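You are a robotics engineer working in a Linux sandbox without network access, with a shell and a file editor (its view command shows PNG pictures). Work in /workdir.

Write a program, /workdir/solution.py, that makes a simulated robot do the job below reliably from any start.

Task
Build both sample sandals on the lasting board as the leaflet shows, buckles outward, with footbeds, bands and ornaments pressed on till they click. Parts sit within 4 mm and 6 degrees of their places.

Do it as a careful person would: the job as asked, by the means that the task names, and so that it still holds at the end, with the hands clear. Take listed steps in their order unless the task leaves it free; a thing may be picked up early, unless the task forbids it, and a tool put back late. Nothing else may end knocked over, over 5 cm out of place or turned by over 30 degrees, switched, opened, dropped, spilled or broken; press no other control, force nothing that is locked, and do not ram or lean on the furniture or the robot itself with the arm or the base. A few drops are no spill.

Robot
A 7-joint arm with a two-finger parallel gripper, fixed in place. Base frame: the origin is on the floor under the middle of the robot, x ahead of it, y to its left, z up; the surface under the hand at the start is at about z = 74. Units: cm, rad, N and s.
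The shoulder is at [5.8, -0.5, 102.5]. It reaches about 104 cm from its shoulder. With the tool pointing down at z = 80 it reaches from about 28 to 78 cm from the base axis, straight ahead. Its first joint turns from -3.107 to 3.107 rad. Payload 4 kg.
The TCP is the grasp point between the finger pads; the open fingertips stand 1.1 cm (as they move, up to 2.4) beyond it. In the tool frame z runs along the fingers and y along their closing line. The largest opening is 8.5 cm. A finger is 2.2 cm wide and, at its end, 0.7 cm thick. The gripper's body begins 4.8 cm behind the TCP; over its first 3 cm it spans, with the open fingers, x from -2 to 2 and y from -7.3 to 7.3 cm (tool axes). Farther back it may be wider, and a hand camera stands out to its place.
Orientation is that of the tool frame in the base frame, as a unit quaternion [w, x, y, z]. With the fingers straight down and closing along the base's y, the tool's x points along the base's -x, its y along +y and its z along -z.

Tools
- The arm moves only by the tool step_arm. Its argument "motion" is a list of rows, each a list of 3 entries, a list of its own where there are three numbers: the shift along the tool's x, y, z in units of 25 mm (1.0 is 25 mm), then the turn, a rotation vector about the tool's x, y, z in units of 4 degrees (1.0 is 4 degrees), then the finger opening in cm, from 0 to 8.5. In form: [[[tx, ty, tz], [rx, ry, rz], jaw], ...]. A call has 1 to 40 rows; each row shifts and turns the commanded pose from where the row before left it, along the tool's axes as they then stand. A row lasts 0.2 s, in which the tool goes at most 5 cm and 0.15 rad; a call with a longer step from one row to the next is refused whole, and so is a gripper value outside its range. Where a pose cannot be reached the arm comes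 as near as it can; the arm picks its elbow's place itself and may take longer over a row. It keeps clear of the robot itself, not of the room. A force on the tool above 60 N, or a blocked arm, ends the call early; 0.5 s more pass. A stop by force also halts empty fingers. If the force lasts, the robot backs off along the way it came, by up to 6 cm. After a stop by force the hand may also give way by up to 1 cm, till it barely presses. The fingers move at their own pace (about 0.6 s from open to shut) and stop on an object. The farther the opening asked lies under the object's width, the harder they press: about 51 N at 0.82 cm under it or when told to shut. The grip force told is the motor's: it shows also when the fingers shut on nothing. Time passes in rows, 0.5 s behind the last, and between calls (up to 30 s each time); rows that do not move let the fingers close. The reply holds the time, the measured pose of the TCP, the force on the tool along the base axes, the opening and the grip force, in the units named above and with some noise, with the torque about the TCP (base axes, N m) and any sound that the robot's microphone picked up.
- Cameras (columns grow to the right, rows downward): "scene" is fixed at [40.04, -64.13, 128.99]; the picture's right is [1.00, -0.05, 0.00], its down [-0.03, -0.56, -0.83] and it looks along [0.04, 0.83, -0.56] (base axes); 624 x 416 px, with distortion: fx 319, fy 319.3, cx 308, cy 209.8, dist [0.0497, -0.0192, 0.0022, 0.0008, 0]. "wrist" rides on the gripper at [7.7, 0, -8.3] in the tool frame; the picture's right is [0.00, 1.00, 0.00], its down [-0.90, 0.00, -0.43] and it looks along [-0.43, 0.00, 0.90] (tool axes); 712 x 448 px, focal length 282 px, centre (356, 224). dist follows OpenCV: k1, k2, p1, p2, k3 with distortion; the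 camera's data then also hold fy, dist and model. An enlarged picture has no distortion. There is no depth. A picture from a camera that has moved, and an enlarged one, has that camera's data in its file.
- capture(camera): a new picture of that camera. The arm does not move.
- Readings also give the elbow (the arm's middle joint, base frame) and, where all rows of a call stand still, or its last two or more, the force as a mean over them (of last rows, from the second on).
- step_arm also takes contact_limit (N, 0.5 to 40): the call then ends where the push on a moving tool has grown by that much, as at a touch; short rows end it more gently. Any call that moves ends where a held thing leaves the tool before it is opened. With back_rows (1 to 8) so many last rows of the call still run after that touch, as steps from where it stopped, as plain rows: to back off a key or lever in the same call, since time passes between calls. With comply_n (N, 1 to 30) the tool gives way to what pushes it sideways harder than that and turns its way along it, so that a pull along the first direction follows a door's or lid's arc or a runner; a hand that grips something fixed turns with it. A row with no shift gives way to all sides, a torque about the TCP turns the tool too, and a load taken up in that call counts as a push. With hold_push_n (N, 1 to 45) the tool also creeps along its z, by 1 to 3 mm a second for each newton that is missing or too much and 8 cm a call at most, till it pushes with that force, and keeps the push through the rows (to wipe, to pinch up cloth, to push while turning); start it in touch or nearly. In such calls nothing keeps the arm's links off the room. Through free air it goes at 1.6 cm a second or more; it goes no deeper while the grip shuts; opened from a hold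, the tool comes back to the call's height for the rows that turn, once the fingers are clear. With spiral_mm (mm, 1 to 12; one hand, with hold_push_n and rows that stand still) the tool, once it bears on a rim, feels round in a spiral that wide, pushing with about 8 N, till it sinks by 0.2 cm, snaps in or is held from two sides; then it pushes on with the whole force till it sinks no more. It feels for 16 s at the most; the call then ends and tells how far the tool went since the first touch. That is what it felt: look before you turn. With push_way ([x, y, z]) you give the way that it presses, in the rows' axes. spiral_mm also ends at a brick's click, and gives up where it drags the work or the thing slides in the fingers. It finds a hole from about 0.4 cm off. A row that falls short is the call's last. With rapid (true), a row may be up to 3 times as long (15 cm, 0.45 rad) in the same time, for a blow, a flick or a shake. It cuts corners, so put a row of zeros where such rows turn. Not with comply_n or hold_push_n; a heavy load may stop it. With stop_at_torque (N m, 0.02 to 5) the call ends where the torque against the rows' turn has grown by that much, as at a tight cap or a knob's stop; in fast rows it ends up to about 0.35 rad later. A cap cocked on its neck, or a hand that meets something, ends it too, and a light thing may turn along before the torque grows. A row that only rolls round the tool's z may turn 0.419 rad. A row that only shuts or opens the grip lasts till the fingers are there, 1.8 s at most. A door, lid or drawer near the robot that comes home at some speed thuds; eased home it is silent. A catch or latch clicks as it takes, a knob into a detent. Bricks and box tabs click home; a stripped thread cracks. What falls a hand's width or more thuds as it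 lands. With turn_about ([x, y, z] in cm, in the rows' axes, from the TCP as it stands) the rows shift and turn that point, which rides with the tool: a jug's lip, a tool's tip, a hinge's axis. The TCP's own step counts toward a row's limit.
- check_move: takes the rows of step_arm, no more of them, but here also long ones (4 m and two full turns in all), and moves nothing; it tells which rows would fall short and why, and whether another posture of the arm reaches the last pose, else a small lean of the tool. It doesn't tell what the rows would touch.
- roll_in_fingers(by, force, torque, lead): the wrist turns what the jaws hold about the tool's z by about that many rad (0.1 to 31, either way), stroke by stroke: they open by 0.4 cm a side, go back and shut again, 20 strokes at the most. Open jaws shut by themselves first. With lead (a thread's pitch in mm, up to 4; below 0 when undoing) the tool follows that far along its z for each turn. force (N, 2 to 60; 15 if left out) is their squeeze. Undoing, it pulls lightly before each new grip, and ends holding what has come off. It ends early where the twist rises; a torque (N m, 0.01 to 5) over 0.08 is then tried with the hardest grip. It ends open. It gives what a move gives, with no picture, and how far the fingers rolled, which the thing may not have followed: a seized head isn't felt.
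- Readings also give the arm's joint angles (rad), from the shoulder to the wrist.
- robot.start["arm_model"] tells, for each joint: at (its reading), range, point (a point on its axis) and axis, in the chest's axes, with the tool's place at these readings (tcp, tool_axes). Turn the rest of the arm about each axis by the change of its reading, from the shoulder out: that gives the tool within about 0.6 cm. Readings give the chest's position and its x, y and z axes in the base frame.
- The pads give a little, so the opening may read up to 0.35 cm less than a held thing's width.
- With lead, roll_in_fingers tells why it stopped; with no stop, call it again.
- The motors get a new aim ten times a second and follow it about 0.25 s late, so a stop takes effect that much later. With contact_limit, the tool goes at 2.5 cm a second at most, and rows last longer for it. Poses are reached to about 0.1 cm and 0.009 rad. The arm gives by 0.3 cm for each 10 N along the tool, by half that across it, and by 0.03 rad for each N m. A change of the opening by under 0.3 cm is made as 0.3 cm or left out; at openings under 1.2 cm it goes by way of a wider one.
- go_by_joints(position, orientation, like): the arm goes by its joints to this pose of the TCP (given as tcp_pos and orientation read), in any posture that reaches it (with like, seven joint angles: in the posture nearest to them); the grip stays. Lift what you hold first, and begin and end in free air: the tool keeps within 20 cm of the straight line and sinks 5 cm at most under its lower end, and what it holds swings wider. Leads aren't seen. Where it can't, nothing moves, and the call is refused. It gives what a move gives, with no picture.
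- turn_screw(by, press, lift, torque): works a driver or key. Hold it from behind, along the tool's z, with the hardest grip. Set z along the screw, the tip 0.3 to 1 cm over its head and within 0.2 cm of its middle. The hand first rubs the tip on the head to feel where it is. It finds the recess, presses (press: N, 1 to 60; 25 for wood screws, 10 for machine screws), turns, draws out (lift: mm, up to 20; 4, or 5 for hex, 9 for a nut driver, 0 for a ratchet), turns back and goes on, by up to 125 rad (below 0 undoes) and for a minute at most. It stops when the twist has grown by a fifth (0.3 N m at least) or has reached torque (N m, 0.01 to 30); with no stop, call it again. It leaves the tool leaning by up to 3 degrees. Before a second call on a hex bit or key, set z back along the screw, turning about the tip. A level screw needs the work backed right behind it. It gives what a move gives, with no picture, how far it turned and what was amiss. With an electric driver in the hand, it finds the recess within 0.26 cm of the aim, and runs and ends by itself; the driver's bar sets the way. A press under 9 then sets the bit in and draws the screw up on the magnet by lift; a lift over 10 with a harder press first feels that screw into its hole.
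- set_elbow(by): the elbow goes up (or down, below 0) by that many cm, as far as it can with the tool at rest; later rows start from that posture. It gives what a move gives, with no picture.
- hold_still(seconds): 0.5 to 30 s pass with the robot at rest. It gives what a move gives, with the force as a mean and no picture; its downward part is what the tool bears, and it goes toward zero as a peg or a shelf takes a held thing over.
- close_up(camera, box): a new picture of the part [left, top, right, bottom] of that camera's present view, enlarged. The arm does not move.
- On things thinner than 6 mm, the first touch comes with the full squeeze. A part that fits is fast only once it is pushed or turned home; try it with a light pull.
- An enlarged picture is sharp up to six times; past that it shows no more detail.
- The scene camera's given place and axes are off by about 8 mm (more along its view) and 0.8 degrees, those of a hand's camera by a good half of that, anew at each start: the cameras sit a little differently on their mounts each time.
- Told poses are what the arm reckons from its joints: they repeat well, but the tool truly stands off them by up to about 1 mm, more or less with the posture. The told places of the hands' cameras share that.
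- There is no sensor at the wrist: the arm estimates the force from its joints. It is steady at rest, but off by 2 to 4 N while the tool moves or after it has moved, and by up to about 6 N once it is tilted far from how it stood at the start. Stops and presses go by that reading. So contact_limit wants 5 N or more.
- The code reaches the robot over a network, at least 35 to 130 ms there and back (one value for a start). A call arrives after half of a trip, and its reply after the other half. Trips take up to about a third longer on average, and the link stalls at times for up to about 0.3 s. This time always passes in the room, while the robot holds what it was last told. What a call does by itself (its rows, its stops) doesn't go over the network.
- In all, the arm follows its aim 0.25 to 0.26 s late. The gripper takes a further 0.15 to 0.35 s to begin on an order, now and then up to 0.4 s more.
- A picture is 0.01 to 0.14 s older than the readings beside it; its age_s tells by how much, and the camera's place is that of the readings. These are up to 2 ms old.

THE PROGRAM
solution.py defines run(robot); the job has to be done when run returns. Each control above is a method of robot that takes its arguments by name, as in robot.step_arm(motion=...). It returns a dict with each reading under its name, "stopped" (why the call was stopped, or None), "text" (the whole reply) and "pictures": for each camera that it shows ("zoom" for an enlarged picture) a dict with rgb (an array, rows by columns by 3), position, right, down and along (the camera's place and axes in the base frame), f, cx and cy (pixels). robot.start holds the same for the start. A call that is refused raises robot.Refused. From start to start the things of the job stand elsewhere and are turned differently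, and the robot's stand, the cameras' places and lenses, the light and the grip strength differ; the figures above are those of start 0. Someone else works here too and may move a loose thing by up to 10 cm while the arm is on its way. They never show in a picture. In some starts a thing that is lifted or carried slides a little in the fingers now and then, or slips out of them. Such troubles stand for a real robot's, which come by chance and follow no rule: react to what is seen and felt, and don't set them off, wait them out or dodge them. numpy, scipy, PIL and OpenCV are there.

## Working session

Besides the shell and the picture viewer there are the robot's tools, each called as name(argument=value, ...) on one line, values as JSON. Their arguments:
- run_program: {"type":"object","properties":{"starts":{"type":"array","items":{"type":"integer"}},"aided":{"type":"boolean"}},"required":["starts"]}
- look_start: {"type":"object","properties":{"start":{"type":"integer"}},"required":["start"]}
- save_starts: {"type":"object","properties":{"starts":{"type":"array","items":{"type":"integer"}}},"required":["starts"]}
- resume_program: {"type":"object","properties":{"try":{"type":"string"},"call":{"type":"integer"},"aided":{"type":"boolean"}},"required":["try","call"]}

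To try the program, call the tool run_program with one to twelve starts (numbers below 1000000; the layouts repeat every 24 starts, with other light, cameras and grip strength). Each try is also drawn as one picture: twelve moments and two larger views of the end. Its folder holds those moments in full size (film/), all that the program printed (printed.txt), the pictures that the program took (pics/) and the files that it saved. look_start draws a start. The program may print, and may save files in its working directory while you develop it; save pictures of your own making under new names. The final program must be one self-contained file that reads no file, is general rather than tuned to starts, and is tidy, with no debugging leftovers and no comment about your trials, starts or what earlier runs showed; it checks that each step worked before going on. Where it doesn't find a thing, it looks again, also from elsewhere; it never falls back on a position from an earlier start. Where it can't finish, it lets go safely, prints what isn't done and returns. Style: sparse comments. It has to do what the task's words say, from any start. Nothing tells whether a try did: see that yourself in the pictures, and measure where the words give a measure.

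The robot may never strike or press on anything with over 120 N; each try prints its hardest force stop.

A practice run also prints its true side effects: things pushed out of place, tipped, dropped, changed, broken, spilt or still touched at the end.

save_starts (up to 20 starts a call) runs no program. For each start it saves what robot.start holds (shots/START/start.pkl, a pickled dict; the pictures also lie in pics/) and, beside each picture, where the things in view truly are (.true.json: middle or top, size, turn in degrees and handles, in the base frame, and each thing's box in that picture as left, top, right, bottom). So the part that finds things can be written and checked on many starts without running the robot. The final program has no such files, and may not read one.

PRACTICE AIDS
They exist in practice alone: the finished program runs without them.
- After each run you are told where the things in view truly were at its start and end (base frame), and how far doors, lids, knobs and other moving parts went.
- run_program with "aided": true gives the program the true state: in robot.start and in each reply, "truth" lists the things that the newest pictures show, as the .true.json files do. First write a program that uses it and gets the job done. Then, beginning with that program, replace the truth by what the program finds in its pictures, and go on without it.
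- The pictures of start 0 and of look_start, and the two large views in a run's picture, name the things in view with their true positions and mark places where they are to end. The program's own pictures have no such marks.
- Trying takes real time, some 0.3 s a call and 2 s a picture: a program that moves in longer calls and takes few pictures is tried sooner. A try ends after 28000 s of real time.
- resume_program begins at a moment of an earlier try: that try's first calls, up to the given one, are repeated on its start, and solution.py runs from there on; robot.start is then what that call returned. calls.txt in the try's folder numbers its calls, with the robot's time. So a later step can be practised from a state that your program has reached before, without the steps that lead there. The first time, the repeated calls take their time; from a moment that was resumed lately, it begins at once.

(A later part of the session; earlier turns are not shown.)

```bash
cd /workdir; ls; wc -l src/*.py; cat build.sh final.sh
```

```text
build.sh
dev.py
dev_fit.py
dev_img.py
dev_kin.py
drift.py
final.sh
lg.sh
lib0.py
mont.py
pics
resume.py
runs
seq.py
shots
sl.sh
solution.py
src
start0
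stats.py
sub.py
tmp
    72 src/a_head.py
   117 src/b_shapes.py
   174 src/c_view.py
   234 src/d_parts.py
   135 src/e_arm.py
   155 src/f_room.py
   100 src/g_eyes.py
   227 src/h_find.py
   125 src/hh_fallen.py
   342 src/i_bench.py
   197 src/j_plan.py
   446 src/k_work.py
    18 src/z_run.py
  2342 total
#!/bin/bash
# build.sh [extra files...]: concatenates src/*.py (+ extras) into solution.py
cd /workdir; cat src/*.py "$@" > solution.py; python3 -c "import ast;ast.parse(open('/workdir/solution.py').read())"; wc -l solution.py
#!/bin/bash
# final build: no dev lines
cd /workdir; cat src/*.py | python3 -c "
import sys,re
for l in sys.stdin:
    m=re.match(r'(\\s*).*#DEV ?(.*)\\n',l)
    if not m: sys.stdout.write(l)
    elif m[2]: print(m[1]+m[2])
" > solution.py; python3 -c "import ast;ast.parse(open('/workdir/solution.py').read())"; wc -l solution.py; grep -c DEV solution.py
```

```bash
cd /workdir; cat src/a_head.py src/b_shapes.py src/c_view.py src/d_parts.py
```

```text
"""Builds the two sample sandals on the lasting board. Units: cm, rad, N."""
import contextlib
import copy
import functools
import itertools

import cv2
import numpy as np
from scipy.optimize import least_squares
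from scipy.sparse.csgraph import dijkstra
from scipy.spatial import KDTree
from scipy.spatial.transform import Rotation

X, Y, Z = np.eye(3)
TABLE = 74.0


def turn(axis, angle):
    vectors = np.multiply.outer(angle, axis)
    return Rotation.from_rotvec(vectors.reshape(-1, 3)).as_matrix().reshape(np.shape(angle) + (3, 3))


def pose(R=np.eye(3), p=(0, 0, 0)):
    T = np.zeros(np.broadcast_shapes(np.shape(R)[:-2], np.shape(p)[:-1]) + (4, 4))
    T[..., :3, :3], T[..., :3, 3], T[..., 3, 3] = R, p, 1
    return T


def shift(x=0.0, y=0.0, z=0.0):
    return pose(p=(x, y, z))


def planar(x, y, yaw, z=TABLE):
    return pose(turn(Z, yaw), (x, y, z))


def twist(v):
    return pose(Rotation.from_rotvec(v[3:]).as_matrix(), v[:3])


def untwist(T):
    return np.r_[T[:3, 3], Rotation.from_matrix(T[:3, :3]).as_rotvec()]


def inv(T):
    R = np.swapaxes(T[..., :3, :3], -1, -2)
    return pose(R, -(R @ T[..., :3, 3:])[..., 0])


def apply(T, points):
    return points @ T[:3, :3].T + T[:3, 3]


def unit(v):
    return v / (np.linalg.norm(v, axis=-1, keepdims=True) + 1e-12)


def heading(v):
    return np.arctan2(v[1], v[0])


def apart(A, B):
    v = untwist(inv(A) @ B)
    return np.linalg.norm(v[:3]), np.linalg.norm(v[3:])


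def grid(*axes):
    return np.stack(np.meshgrid(*axes, indexing='ij'), -1).reshape(-1, len(axes))


class Trouble(Exception):
    """A step did not work."""


# ---------------------------------------------------------------- shapes

class Shape:
    """Edge samples and solids of a thing, in its own frame."""

    def __init__(self):
        self.points = self.tangents = self.faces_a = self.faces_b = np.zeros((0, 3))
        self.smooth = np.zeros(0, bool)
        self.marks = np.zeros(0, bool)
        self.solids = []
        self.hulls = []

    def add_edges(self, points, tangents, face_a, face_b, smooth=False, mark=False):
        def more(old, new):
            return np.concatenate([old, np.broadcast_to(new, (len(points),) + old.shape[1:])])
        self.points, self.tangents = more(self.points, points), more(self.tangents, tangents)
        self.faces_a, self.faces_b = more(self.faces_a, face_a), more(self.faces_b, face_b)
        self.smooth, self.marks = more(self.smooth, smooth), more(self.marks, mark)

    def add_mark(self, outline, z, step, face=Z):
        """A drawn line, or the rim of a hole, on a level face."""
        points, tangents = resample(outline, step)
        self.add_edges(points + z * Z, tangents, face, face, mark=True)

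    def add_prism(self, outline, low, high, step, frame=np.eye(4), mark=False):
        R = frame[:3, :3]
        points, tangents = resample(outline, step)
        outward = np.cross(tangents, Z)
        for z, face in ((low, -Z), (high, Z)):
            self.add_edges(apply(frame, points + z * Z), tangents @ R.T, R @ face, outward @ R.T, mark=mark)
        corners = np.c_[outline, np.zeros(len(outline))]
        after = np.cross(unit(np.roll(corners, -1, 0) - corners), Z)
        before = np.roll(after, 1, 0)
        bend = np.cross(before, after)[:, 2]
        keep = bend > 1e-3
        count = int(np.ceil((high - low) / step))
        for z in low + (np.arange(count) + 0.5) * (high - low) / count:
            self.add_edges(apply(frame, corners[keep] + z * Z), R @ Z, before[keep] @ R.T, after[keep] @ R.T,
                           smooth=bend[keep] < 0.9, mark=mark)
        origin = outline.min(0) - 0.1
        raster = np.zeros(tuple(np.ceil((outline.max(0) + 0.1 - origin) * 50).astype(int)[::-1]), np.uint8)
        cv2.fillPoly(raster, [np.round((outline - origin) * 50 - 0.5).astype(np.int32)], 1)
        self.solids.append((inv(frame), origin, cv2.erode(raster, np.ones((3, 3))), low, high))
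        self.hulls.append([apply(frame, corners + z * Z) for z in (low, high)])

    def squeezed(self, held, share):
        """The shape as it looks when the fingers have squeezed it to a share of its width."""
        squeeze = inv(held) @ np.diag([1, share, 1, 1]) @ held
        shape = copy.copy(self)
        shape.points, shape.tangents = apply(squeeze, self.points), self.tangents @ squeeze[:3, :3].T
        shape.solids = [(frame @ np.linalg.inv(squeeze), *rest) for frame, *rest in self.solids]
        return shape

    def contains(self, points):
        inside = np.zeros(points.shape[:-1], bool)
        for frame, origin, raster, low, high in self.solids:
            q = apply(frame, points)
            cell = np.clip(((q[..., :2] - origin) * 50).astype(int), 0, np.array(raster.shape[::-1]) - 1)
            inside |= (raster[cell[..., 1], cell[..., 0]] > 0) & (q[..., 2] > low + 0.02) & (q[..., 2] < high - 0.02)
        return inside


def resample(outline, step):
    ring = np.c_[np.vstack([outline, outline[:1]]), np.zeros(len(outline) + 1)]
    run = np.r_[0, np.cumsum(np.linalg.norm(np.diff(ring, axis=0), axis=1))]
    count = max(8, int(run[-1] / step))
    at = (np.arange(count) + 0.5) * run[-1] / count
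    side = np.searchsorted(run, at) - 1
    tangents = unit(ring[side + 1] - ring[side])
    return ring[side] + tangents * (at - run[side])[:, None], tangents


def circle(radius, x=0.0, y=0.0, count=32):
    angle = np.arange(count) * 2 * np.pi / count
    return np.c_[x + radius * np.cos(angle), y + radius * np.sin(angle)]


def rectangle(length, width, x=0.0, y=0.0):
    return np.array([[-1, -1], [1, -1], [1, 1], [-1, 1]]) * [length / 2, width / 2] + [x, y]


def rounded(length, width, radius):
    angle = np.linspace(0, np.pi / 2, 6)
    middles = rectangle(length - 2 * radius, width - 2 * radius)
    return np.vstack([middle + radius * np.c_[np.cos(angle + start), np.sin(angle + start)]
                      for middle, start in zip(middles, np.pi / 2 * np.arange(2, 6))])


def grown(outline, by):
    along = unit(np.roll(outline, -1, 0) - np.roll(outline, 1, 0))
    return outline + by * np.c_[along[:, 1], -along[:, 0]]


def sided(outline, side):
    return outline if side > 0 else outline[::-1] * [1, -1]


def hull_of(points):
    return cv2.convexHull(points[:, :2].astype(np.float32))[:, 0].astype(float)


def drawn(outlines, shape):
    image = np.zeros(shape, np.uint8)
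    for outline in outlines:
        cv2.fillPoly(image, [(outline * 16 + 0.5).astype(np.int32)], 1, shift=4)
    return image


def shrunk(mask, by):
    return cv2.erode(mask.astype(np.uint8), np.ones((2 * by + 1, 2 * by + 1))) > 0


def swollen(mask, radius):
    size = 2 * int(round(radius)) + 1
    return cv2.dilate(mask.astype(np.uint8), cv2.getStructuringElement(cv2.MORPH_ELLIPSE, (size, size))) > 0


# ---------------------------------------------------------------- seeing

def fingertip(gap):
    """How far the fingertips stand beyond the TCP."""
    return np.sqrt(5.7 ** 2 - (gap / 2 - 0.54) ** 2) - 3.23


def hand_boxes(gap):
    """Middles and half sizes of fingers, links and palm, in the tool frame."""
    tip, boxes = fingertip(gap), [[0, 0, -8.7, 2.0, 3.8, 3.4], [0, 0, -8.3, 1.3, 5.9 + gap / 6, 2.7]]
    for side in (-1, 1):
        boxes += [[0, side * (gap / 2 + 0.37), tip - 0.7, 1.1, 0.37, 0.7],
                  [0, side * (gap / 2 + 0.67), tip - 2.7, 1.1, 0.67, 1.3],
                  [0, side * (gap / 2 + 1.5), tip - 5.6, 2.0, 1.6, 1.7]]
    return np.array(boxes)


def behind_hand(eye, points, gap):
    rays = points - eye + 1e-9
    hidden = np.zeros(points.shape[:-1], bool)
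    for box in hand_boxes(gap):
        a, b = ((box[:3] + s * (box[3:] + 0.15) - eye) / rays for s in (-1, 1))
        enter, leave = np.minimum(a, b).max(-1), np.maximum(a, b).min(-1)
        hidden |= (enter < leave) & (leave > 0) & (enter < 1)
    return hidden


def told_camera(picture):
    u, _, vt = np.linalg.svd(np.column_stack([picture['right'], picture['down'], picture['along']]))
    return pose(u @ vt, picture['position'])


class View:
    """A picture of the wrist camera, or the mean of several."""

    def __init__(self, pictures, tool, mount, correction, gap):
        self.told, self.tool, self.gap = tool @ mount, tool, gap
        self.camera = self.told @ correction
        self.f, self.centre = pictures[0]['f'], np.array([pictures[0]['cx'], pictures[0]['cy']], float)
        self.rgb = cv2.GaussianBlur(np.mean([picture['rgb'] for picture in pictures], 0, np.float32), (0, 0), 0.7)
        self.grain = len(pictures) ** -0.5
        self.size = np.array(self.rgb.shape[1::-1])

    def project(self, points, camera=None):
        camera = self.camera if camera is None else camera
        q = (points - camera[:3, 3]) @ camera[:3, :3]
        return self.f * q[..., :2] / np.maximum(q[..., 2:], 0.1) + self.centre

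    def sample(self, pixels, image=None):
        at = (pixels - 0.5).astype(np.float32)
        return cv2.remap(self.rgb if image is None else image, at[..., 0], at[..., 1], cv2.INTER_LINEAR,
                         borderMode=cv2.BORDER_REPLICATE)

    def shows(self, points):
        """Which points are in the picture and not behind the hand."""
        pixels = self.project(points)
        to_tool = inv(self.tool)
        return (((pixels > 4) & (pixels < self.size - 4)).all(-1)
                & ~behind_hand(apply(to_tool, self.camera[:3, 3]), apply(to_tool, points), self.gap))

    def visible_edges(self, shape, T, others=()):
        eye = apply(inv(T), self.camera[:3, 3]) - shape.points
        front_a, front_b = (shape.faces_a * eye).sum(1) > 0, (shape.faces_b * eye).sum(1) > 0
        index = np.flatnonzero(np.where(shape.smooth, front_a != front_b, front_a | front_b))
        points = apply(T, shape.points[index])
        shown = self.shows(points)
        index, points = index[shown], points[shown]
        rays = points[:, None] + unit(self.camera[:3, 3] - points)[:, None] * np.r_[0.1:8:0.12, 8:14:0.2][:, None]
        hidden = np.zeros(len(index), bool)
        for solid, place in [(shape, T), *others]:
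            hidden |= solid.contains(apply(inv(place), rays)).any(1)
        return index[~hidden]


class Edges:
    """What a view shows across each visible edge sample of a shape near the pose T."""

    def __init__(self, view, shape, T, reach, others=()):
        self.view, self.index = view, view.visible_edges(shape, T, others)
        if len(self.index) < 12:
            raise Trouble('too little of the thing is in view')
        self.points, self.marks = shape.points[self.index], shape.marks[self.index]
        world = apply(T, self.points)
        self.pixels = view.project(world)
        along = unit(view.project(world + 0.01 * shape.tangents[self.index] @ T[:3, :3].T) - self.pixels)
        self.normals = np.c_[along[:, 1], -along[:, 0]]
        self.scale = view.f / np.linalg.norm(world.mean(0) - view.camera[:3, 3])
        half = int(np.ceil(reach * self.scale)) + 4
        self.offsets = np.arange(-half, half + 0.1, 0.5)
        line = self.pixels[:, None] + self.offsets[:, None] * self.normals[:, None]
        colour = sum(view.sample(line + s * along[:, None]) for s in (-1.5, 0, 1.5)) / 3
        self.slope = np.linalg.norm(np.gradient(colour, 0.5, axis=1), axis=2)
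        light = cv2.blur(colour.mean(2), (9, 1)) + 30 * view.grain
        self.strength = self.slope / light
        s = self.strength
        self.peaks = np.zeros(s.shape, bool)
        self.peaks[:, 1:-1] = ((self.slope[:, 1:-1] >= self.slope[:, :-2]) & (self.slope[:, 1:-1] > self.slope[:, 2:])
                               & (s[:, 1:-1] > 0.035) & (self.slope[:, 1:-1] > 2.5 * view.grain ** 1.5))

    def moved(self, T, camera=None):
        """How far each sample lies across its edge at another pose, in pixels."""
        return ((self.view.project(apply(T, self.points), camera) - self.pixels) * self.normals).sum(1)

    def scores(self, moves, blur):
        """Support by the picture for each row of moves."""
        ridge = np.where(self.peaks, self.strength / (self.strength + 0.06), 0).astype(np.float32)
        ridge = cv2.dilate(ridge, np.ones((1, 2 * int(blur * self.scale) + 1)))
        ridge = cv2.GaussianBlur(ridge, (0, 1), max(1.5, blur * self.scale), sigmaY=0.01)
        column = np.clip(np.round(2 * (moves - self.offsets[0])).astype(np.int32), 0, len(self.offsets) - 1)
        return ridge[np.arange(len(ridge)), column].sum(-1)

    def found(self, expected, spread):
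        """The likeliest edge on each line, and its weight."""
        weight = self.strength / (self.strength + 0.15) * self.peaks
        weight = weight * np.exp(-0.5 * ((self.offsets - expected[:, None]) / spread) ** 2)
        row, j = np.arange(len(weight)), np.clip(weight.argmax(1), 1, len(self.offsets) - 2)
        a, b, c = (self.slope[row, j + k] for k in (-1, 0, 1))
        fine = np.clip((a - c) / (2 * (a - 2 * b + c) - 1e-6), -1, 1)
        return self.offsets[j] + 0.5 * fine, weight[row, j]


def derivative(function, count):
    zero = function(np.zeros(count))
    return np.column_stack([(function(step) - zero) * 1e4 for step in np.eye(count) * 1e-4])


def fit(views, shape, guess, spread, frame=np.eye(4), others=(), search=True):
    """The pose that best matches the edges in the views, and the share of edges that were found.

    spread: how far the guess may be off along and about the axes of frame (given in the shape's axes).
    """
    spread, back = np.asarray(spread, float), inv(frame)
    lever = np.linalg.norm(apply(back, shape.points), axis=1).max()
    size = spread * [1, 1, 1, lever, lever, lever]
    free = np.argsort(-size)[:3]

    def at(v):
        return guess @ frame @ twist(v) @ back

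    def slopes(edges, v):
        return derivative(lambda d: edges.moved(at(v + d)), 6)

    v = np.zeros(6)
    for share in (1.0, 0.25) if search else ():
        seen = [Edges(view, shape, at(v), share * size[free].sum(), others) for view in views]
        step = max(share * size.max() / 8, 0.03)
        trials = np.zeros((1, 6)) + grid(*(np.linspace(-1, 1, 2 * int(np.ceil(share * size[k] / step)) + 1)
                                           * share * spread[k] for k in free)) @ np.eye(6)[free]
        score = sum(e.scores(trials.astype(np.float32) @ slopes(e, v).T.astype(np.float32), step) for e in seen)
        v = v + trials[np.argmax(score * (1 - 0.03 * (((v + trials) / spread) ** 2).sum(1)))]
    for reach in (0.12, 0.05):
        seen = [Edges(view, shape, at(v), 3 * reach, others) for view in views]
        for _ in range(5):
            H, g = np.diag(4 / spread ** 2), -4 * v / spread ** 2
            for e in seen:
                J, now = slopes(e, v), e.moved(at(v))
                target, weight = e.found(now, max(1.2, 0.6 * reach * e.scale))
                weight = weight / (1 + (target - now) ** 2) * 0.3
                H, g = H + J.T @ (J * weight[:, None]), g + J.T @ (weight * (target - now))
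            v = v + np.linalg.solve(H, g)
    return at(v), support(views, shape, at(v), others)


def support(views, shape, T, others=(), marks=None):
    hits = []
    for view in views:
        e = Edges(view, shape, T, 0.1, others)
        target, weight = e.found(np.zeros(len(e.index)), 1.5)
        hit = (np.abs(target) < max(1.2, 0.04 * e.scale)) & (weight > 0.03)
        hits.append(hit if marks is None else hit[e.marks == marks])
    hits = np.concatenate(hits)
    return hits.sum() / max(len(hits), 6)


# ---------------------------------------------------------------- the parts
# Board and soles: x towards the heel, y towards the right sandal. Bands: x along the sole, z from the feet up.

SOLE = np.array([
    (-10.99, -0.52), (-10.74, -1.41), (-10.49, -2), (-10.26, -2.36), (-9.98, -2.7), (-9.45, -3.1),
    (-8.51, -3.51), (-7.76, -3.69), (-4.51, -3.69), (-3.71, -3.6), (-1.95, -3.26), (-0.04, -2.76),
    (0.96, -2.61), (4.92, -2.62), (7.18, -2.8), (7.78, -2.79), (8.43, -2.69), (9.03, -2.54), (9.53, -2.37),
    (9.92, -2.14), (10.21, -1.89), (10.62, -1.36), (10.87, -0.72), (11, -0.18), (10.98, 0.22), (10.81, 0.86),
    (10.61, 1.37), (10.32, 1.76), (9.98, 2.07), (9.54, 2.34), (8.49, 2.68), (7.69, 2.81), (3.38, 2.92),
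    (1.42, 3.05), (0.06, 3.21), (-0.98, 3.41), (-2.18, 3.58), (-3.94, 3.75), (-4.68, 3.78), (-5.62, 3.73),
    (-6.17, 3.65), (-7.67, 3.33), (-8.52, 3.01), (-9.51, 2.44), (-9.82, 2.22), (-10.2, 1.85), (-10.65, 1.21),
    (-10.97, 0.37)])
LEFT, RIGHT = -1, 1
BOARD_TOP, RECESS, SANDAL_Y = 2.0, 0.3, 5.2
THICKNESS = {'outsole': 0.7, 'midsole': 1.0, 'footbed': 1.0}
PEGS, PEG_TOP = (-5.0, 7.8), 2.2
SLOT_DEPTH, WALL, STUD = 0.6, 0.3, 0.55
# Place on the right footbed (x, y), half width, height and breadth.
BANDS = {'toe band': (-6.62, -0.18, 2.89, 3.3, 2.0),
         'buckle band': (-2.78, 0.18, 2.735, 4.29, 2.0),
         'instep band': (1.2, 0.2, 2.2, 5.29, 2.2)}
ORNAMENTS = {'concho': 'instep band', 'flower': 'toe band'}
LEAFLET_WIDTH, LEAFLET_SIDE = 42.0, np.array([(0, 0), (-15.5, 26.5), (-16.5, 26.5), (-19.3, 0)])
OVERTURNED = pose(turn(X, np.pi), Z)
ARCH_AXES = pose(np.array([[0, 0, 1], [1, 0, 0], [0, 1, 0]]))


def leaflet_shape():
    shape = Shape()
    run, rise = LEAFLET_SIDE[1]
    length = np.hypot(run, rise)
    shape.add_prism(rectangle(length, LEAFLET_WIDTH, -length / 2), -0.3, 0, 0.7, pose(turn(Y, np.arctan2(rise, -run))))
    return shape


def last_shape():
    shape = Shape()
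    layers = (0, (0.98, 0.85), 1.2), (0.4, (0.92, 0.72), 2.6), (3.8, (0.61, 0.48), 4.3), (6.5, (0.35, 0.3), 6.6)
    for middle, scale, top in layers:
        shape.add_prism(sided(SOLE[::2] * scale + [middle, 0], LEFT), 0, top, 2.0)
    return shape


def recesses():
    return [sided(grown(SOLE, 0.17) + [0, SANDAL_Y], side) for side in (LEFT, RIGHT)]


def board_shape():
    shape = Shape()
    shape.add_prism(rounded(24.8, 20.84, 1.0), 0, BOARD_TOP, 0.5)
    for outline in recesses():
        shape.add_mark(outline, BOARD_TOP, 0.5)
    return shape


def sole_shape(kind, side):
    shape = Shape()
    shape.add_prism(sided(SOLE, side), 0, THICKNESS[kind] - 0.08, 0.35)
    if kind == 'outsole':
        for x in PEGS:
            shape.add_prism(circle(0.35, x, count=12), THICKNESS[kind], PEG_TOP, 0.25, mark=True)
    if kind == 'midsole':
        for x in PEGS:
            shape.add_mark(circle(0.455, x), THICKNESS[kind] - 0.12, 0.2)
    if kind == 'footbed':
        for x, y, half, _, breadth in BANDS.values():
            for leg in (-half, half):
                shape.add_mark(rectangle(breadth + 0.17, 0.47, x, side * y + leg), THICKNESS[kind] - 0.03, 0.2)
    return shape


def arch_of(kind):
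    """Points (y, z) along the middle of a band's wall, and the way it runs at each."""
    _, _, half, height, _ = BANDS[kind]
    angle = np.linspace(0, np.pi, 41)
    radius = (np.abs(np.cos(angle)) ** 2.8 + np.sin(angle) ** 2.8) ** (-1 / 2.8)
    arch = np.c_[half * radius * np.cos(angle), SLOT_DEPTH + (height - SLOT_DEPTH) * radius * np.sin(angle)]
    arch = np.vstack([(half, 0), arch, (-half, 0)])
    return arch, unit(np.gradient(arch, axis=0))


def band_shape(kind):
    _, _, _, height, breadth = BANDS[kind]
    arch, along = arch_of(kind)
    out = np.c_[along[:, 1], -along[:, 0]] * WALL / 2
    shape = Shape()
    shape.add_prism(np.vstack([arch + out, (arch - out)[::-1]]), -breadth / 2, breadth / 2, 0.2, ARCH_AXES)
    if kind == 'buckle band':
        frame = pose(turn(X, np.radians(-54)), (0, 2.355, 3.645))
        shape.add_prism(rounded(2.0, 2.0, 0.25), -0.13, 0.13, 0.2, frame, mark=True)
    else:
        shape.add_prism(circle(0.225, count=12), 0, STUD - 0.05, 0.15, shift(z=height + WALL / 2), mark=True)
    return shape


def ornament_shape(kind):
    shape = Shape()
    if kind == 'concho':
        shape.add_prism(circle(1.2), 0, 0.65, 0.12)
        shape.add_mark(circle(0.92), 0.7, 0.2)
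    else:
        angle = np.arange(96) * 2 * np.pi / 96
        shape.add_prism(circle(1.0, count=96) * (1.058 + 0.294 * np.abs(np.cos(4 * angle)))[:, None], 0, 0.7, 0.12)
        shape.add_mark(circle(0.5), 0.82, 0.12)
    shape.add_mark(circle(0.29), 0, 0.1, -Z)
    return shape


def lying(kind, up):
    """A band on one of its rims, with its middle over the origin."""
    _, _, _, height, breadth = BANDS[kind]
    return shift(z=breadth / 2) @ pose(turn(Y, -up * np.pi / 2)) @ shift(z=-height / 2)


def finger_grasps(x, z, lean, yaw, y, width):
    """Tool poses in a part's frame, with the camera on either side.

    The fingers close along y, their tips are centred on (x, z), and the hand leans from z towards x.
    """
    for flip in (0, np.pi):
        R = turn(Z, yaw) @ turn(Y, lean) @ pointing_down(flip)
        yield pose(R, np.array([x, y, z]) - fingertip(width - 0.2) * R[:, 2]), width


def pinch_point(lean):
    """Where the middle of the fingertips lies from their lowest corner, when that bears near a given spot."""
    return -np.clip(2 * lean, -0.7, 0.7) * np.cos(lean), 1.1 * abs(np.sin(lean))


def sole_grasps(kind, side):
    points = resample(sided(SOLE, side), 0.1)[0]
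    for x, lean in itertools.product((2.6, 4.6, -5.4, 7.4), np.radians(range(-56, 57, 7))):
        near = points[np.abs(points[:, 0] - x) < 0.8]
        lines = [np.polyfit(near[near[:, 1] * s > 0, 0] - x, near[near[:, 1] * s > 0, 1], 1) for s in (-1, 1)]
        slope, y = np.mean(lines, 0)
        dx, dz = pinch_point(lean)
        for grasp, width in finger_grasps(x + dx, 0.14 + dz, lean, slope, y, lines[1][1] - lines[0][1]):
            # The soft outsole droops and turns when it is held far from its middle.
            yield grasp, width, (0.3 if kind == 'outsole' else 0.08) * abs(x - 1) + lean ** 2


def band_grasps(kind):
    _, _, half, _, breadth = BANDS[kind]
    for lean in np.radians(range(-178, 179, 4)):
        if abs(lean) > 1.1 and round(np.degrees(lean)) % 12 not in (2, 10):
            continue
        dx, dz = pinch_point(lean)
        z = SLOT_DEPTH + 0.25 + dz if abs(lean) < 1.1 else 1.45
        short = np.sign(lean) * (0.16 - breadth / 2 + 1.1 * abs(np.cos(lean)))
        for x in [dx] * int(abs(lean) < 0.9) + [short] * int(abs(lean) > 0.45):
            for grasp, width in finger_grasps(x, z, lean, 0, 0, 2 * half + WALL):
                yield grasp, width, 0.4 * abs(x - dx) * (abs(lean) < 1.1)


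def wall_grasps(kind):
    """Pinches of the wall of a band that lies on its rim; they serve only to fetch it from an awkward place."""
    arch, along = arch_of(kind)
    angles = np.radians((93, 120, 150, 180, 210, 240, 267))
    spots = [np.argmax(along @ (np.cos(angle), np.sin(angle))) for angle in angles]
    for k, up, lean in itertools.product(spots, (1, -1), np.radians((0, 36, -36, 45, -45, 54, -54))):
        way, curved = np.r_[0, along[k]], k in spots[1:-1]
        rim = pose(np.column_stack([way, np.cross(up * X, way), up * X]), np.r_[up * BANDS[kind][4] / 2, arch[k]])
        for grasp, width in finger_grasps(-lean, pinch_point(lean)[1] - 1.0, lean, 0, 0.2 * up * curved, WALL + 0.6):
            yield rim @ grasp, width, 1.5 + 0.3 * curved


def ornament_grasps(kind):
    # A flower is held by one petal on each side, or by two.
    holds = [(2.7, 0), (2.55, 0.3)] * 8 if kind == 'flower' else [(2.4, 0)] * 24
    for (k, (width, cost)), lean in itertools.product(enumerate(holds), np.radians(range(0, 57, 7))):
        dx, dz = pinch_point(lean)
        # When it stands on its edge, the fingers have to keep short of the far side.
        short = 0.16 + 1.1 * np.cos(lean) - width / 2
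        for x, face in itertools.product([dx] + [short] * int(lean > 0.7 and short > dx), (np.eye(4), OVERTURNED)):
            for grasp, _ in finger_grasps(x, 0.14 + dz, lean, 0, 0, width):
                yield face @ planar(0, 0, 2 * np.pi * k / len(holds), 0) @ grasp, width, cost + lean ** 2 + x - dx


class Part:
    """A part of one sandal: its shape, how it rests and is held, where it is, and where it belongs on its base."""

    def __init__(self, kind, side, base):
        self.kind, self.side, self.base = kind, side, base
        self.name = f"{'left' if side == LEFT else 'right'} {kind}"
        self.pose, self.done, self.clicked, self.upset = None, False, False, False
        self.picks = self.presses = self.shoves = self.vain_searches = 0
        self.clicks = kind not in ('outsole', 'midsole')
        self.rests, turns = [np.eye(4)], 1
        if kind in THICKNESS:
            self.shape, grasps = sole_shape(kind, side), sole_grasps(kind, side)
            self.seat = shift(z=THICKNESS[base.kind]) if base else shift(0, side * SANDAL_Y, BOARD_TOP - RECESS)
            self.depth = PEG_TOP - sum(THICKNESS[below.kind] for below in self.bases()) if base else RECESS
            self.top = np.array([1.4, 0, THICKNESS[kind]])
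        elif kind in BANDS:
            self.shape, grasps = band_shape(kind), [*band_grasps(kind), *wall_grasps(kind)]
            x, y, _, height, _ = BANDS[kind]
            self.seat = planar(x, side * y, np.pi * (side == LEFT), THICKNESS['footbed'] - SLOT_DEPTH)
            self.depth, self.top = SLOT_DEPTH, (height + WALL / 2) * Z
            turns = 1 if kind == 'buckle band' else 2
            self.rests += [lying(kind, 1), lying(kind, -1)][:3 - turns]
        else:
            self.shape, grasps = ornament_shape(kind), ornament_grasps(kind)
            self.seat, self.depth, self.top = shift(*base.top), STUD, Z
            turns = 8 if kind == 'flower' else 24
            self.rests += [self.set_down(turn(Y, -np.pi / 2) @ turn(Z, np.pi / 8 * (kind == 'flower')))]
        self.symmetries = pose(turn(Z, np.arange(turns) * 2 * np.pi / turns))
        self.grasps, self.widths, self.costs = map(np.array, zip(*grasps))
        self.twins = KDTree(self.grasps.reshape(-1, 16)).query(
            (self.symmetries[:, None] @ self.grasps).reshape(turns, -1, 16))[1]
        self.points = np.vstack([self.top, *(ring for hull in self.shape.hulls for ring in hull)])
        self.size = np.ptp(self.points, axis=0).max()

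    def set_down(self, R):
        """The pose with the axes R in which it stands on the origin."""
        points = self.shape.points @ R.T
        return pose(R, -np.r_[points[:, :2].mean(0), points[:, 2].min()])

    def lies_flat(self, T):
        return T[2, 2] > 0.99 or self.kind in BANDS and abs(T[2, 0]) > 0.99

    def bases(self):
        return [self.base, *self.base.bases()] if self.base else []


def make_parts():
    """All parts, in the order in which the leaflet puts them on."""
    parts = {}
    order = [('outsole', None), ('midsole', 'outsole'), ('footbed', 'midsole'), ('instep band', 'footbed'),
             ('buckle band', 'footbed'), ('toe band', 'footbed'), *ORNAMENTS.items()]
    for (kind, base), side in itertools.product(order, (LEFT, RIGHT)):
        parts[kind, side] = Part(kind, side, parts.get((base, side)))
    return list(parts.values())
```

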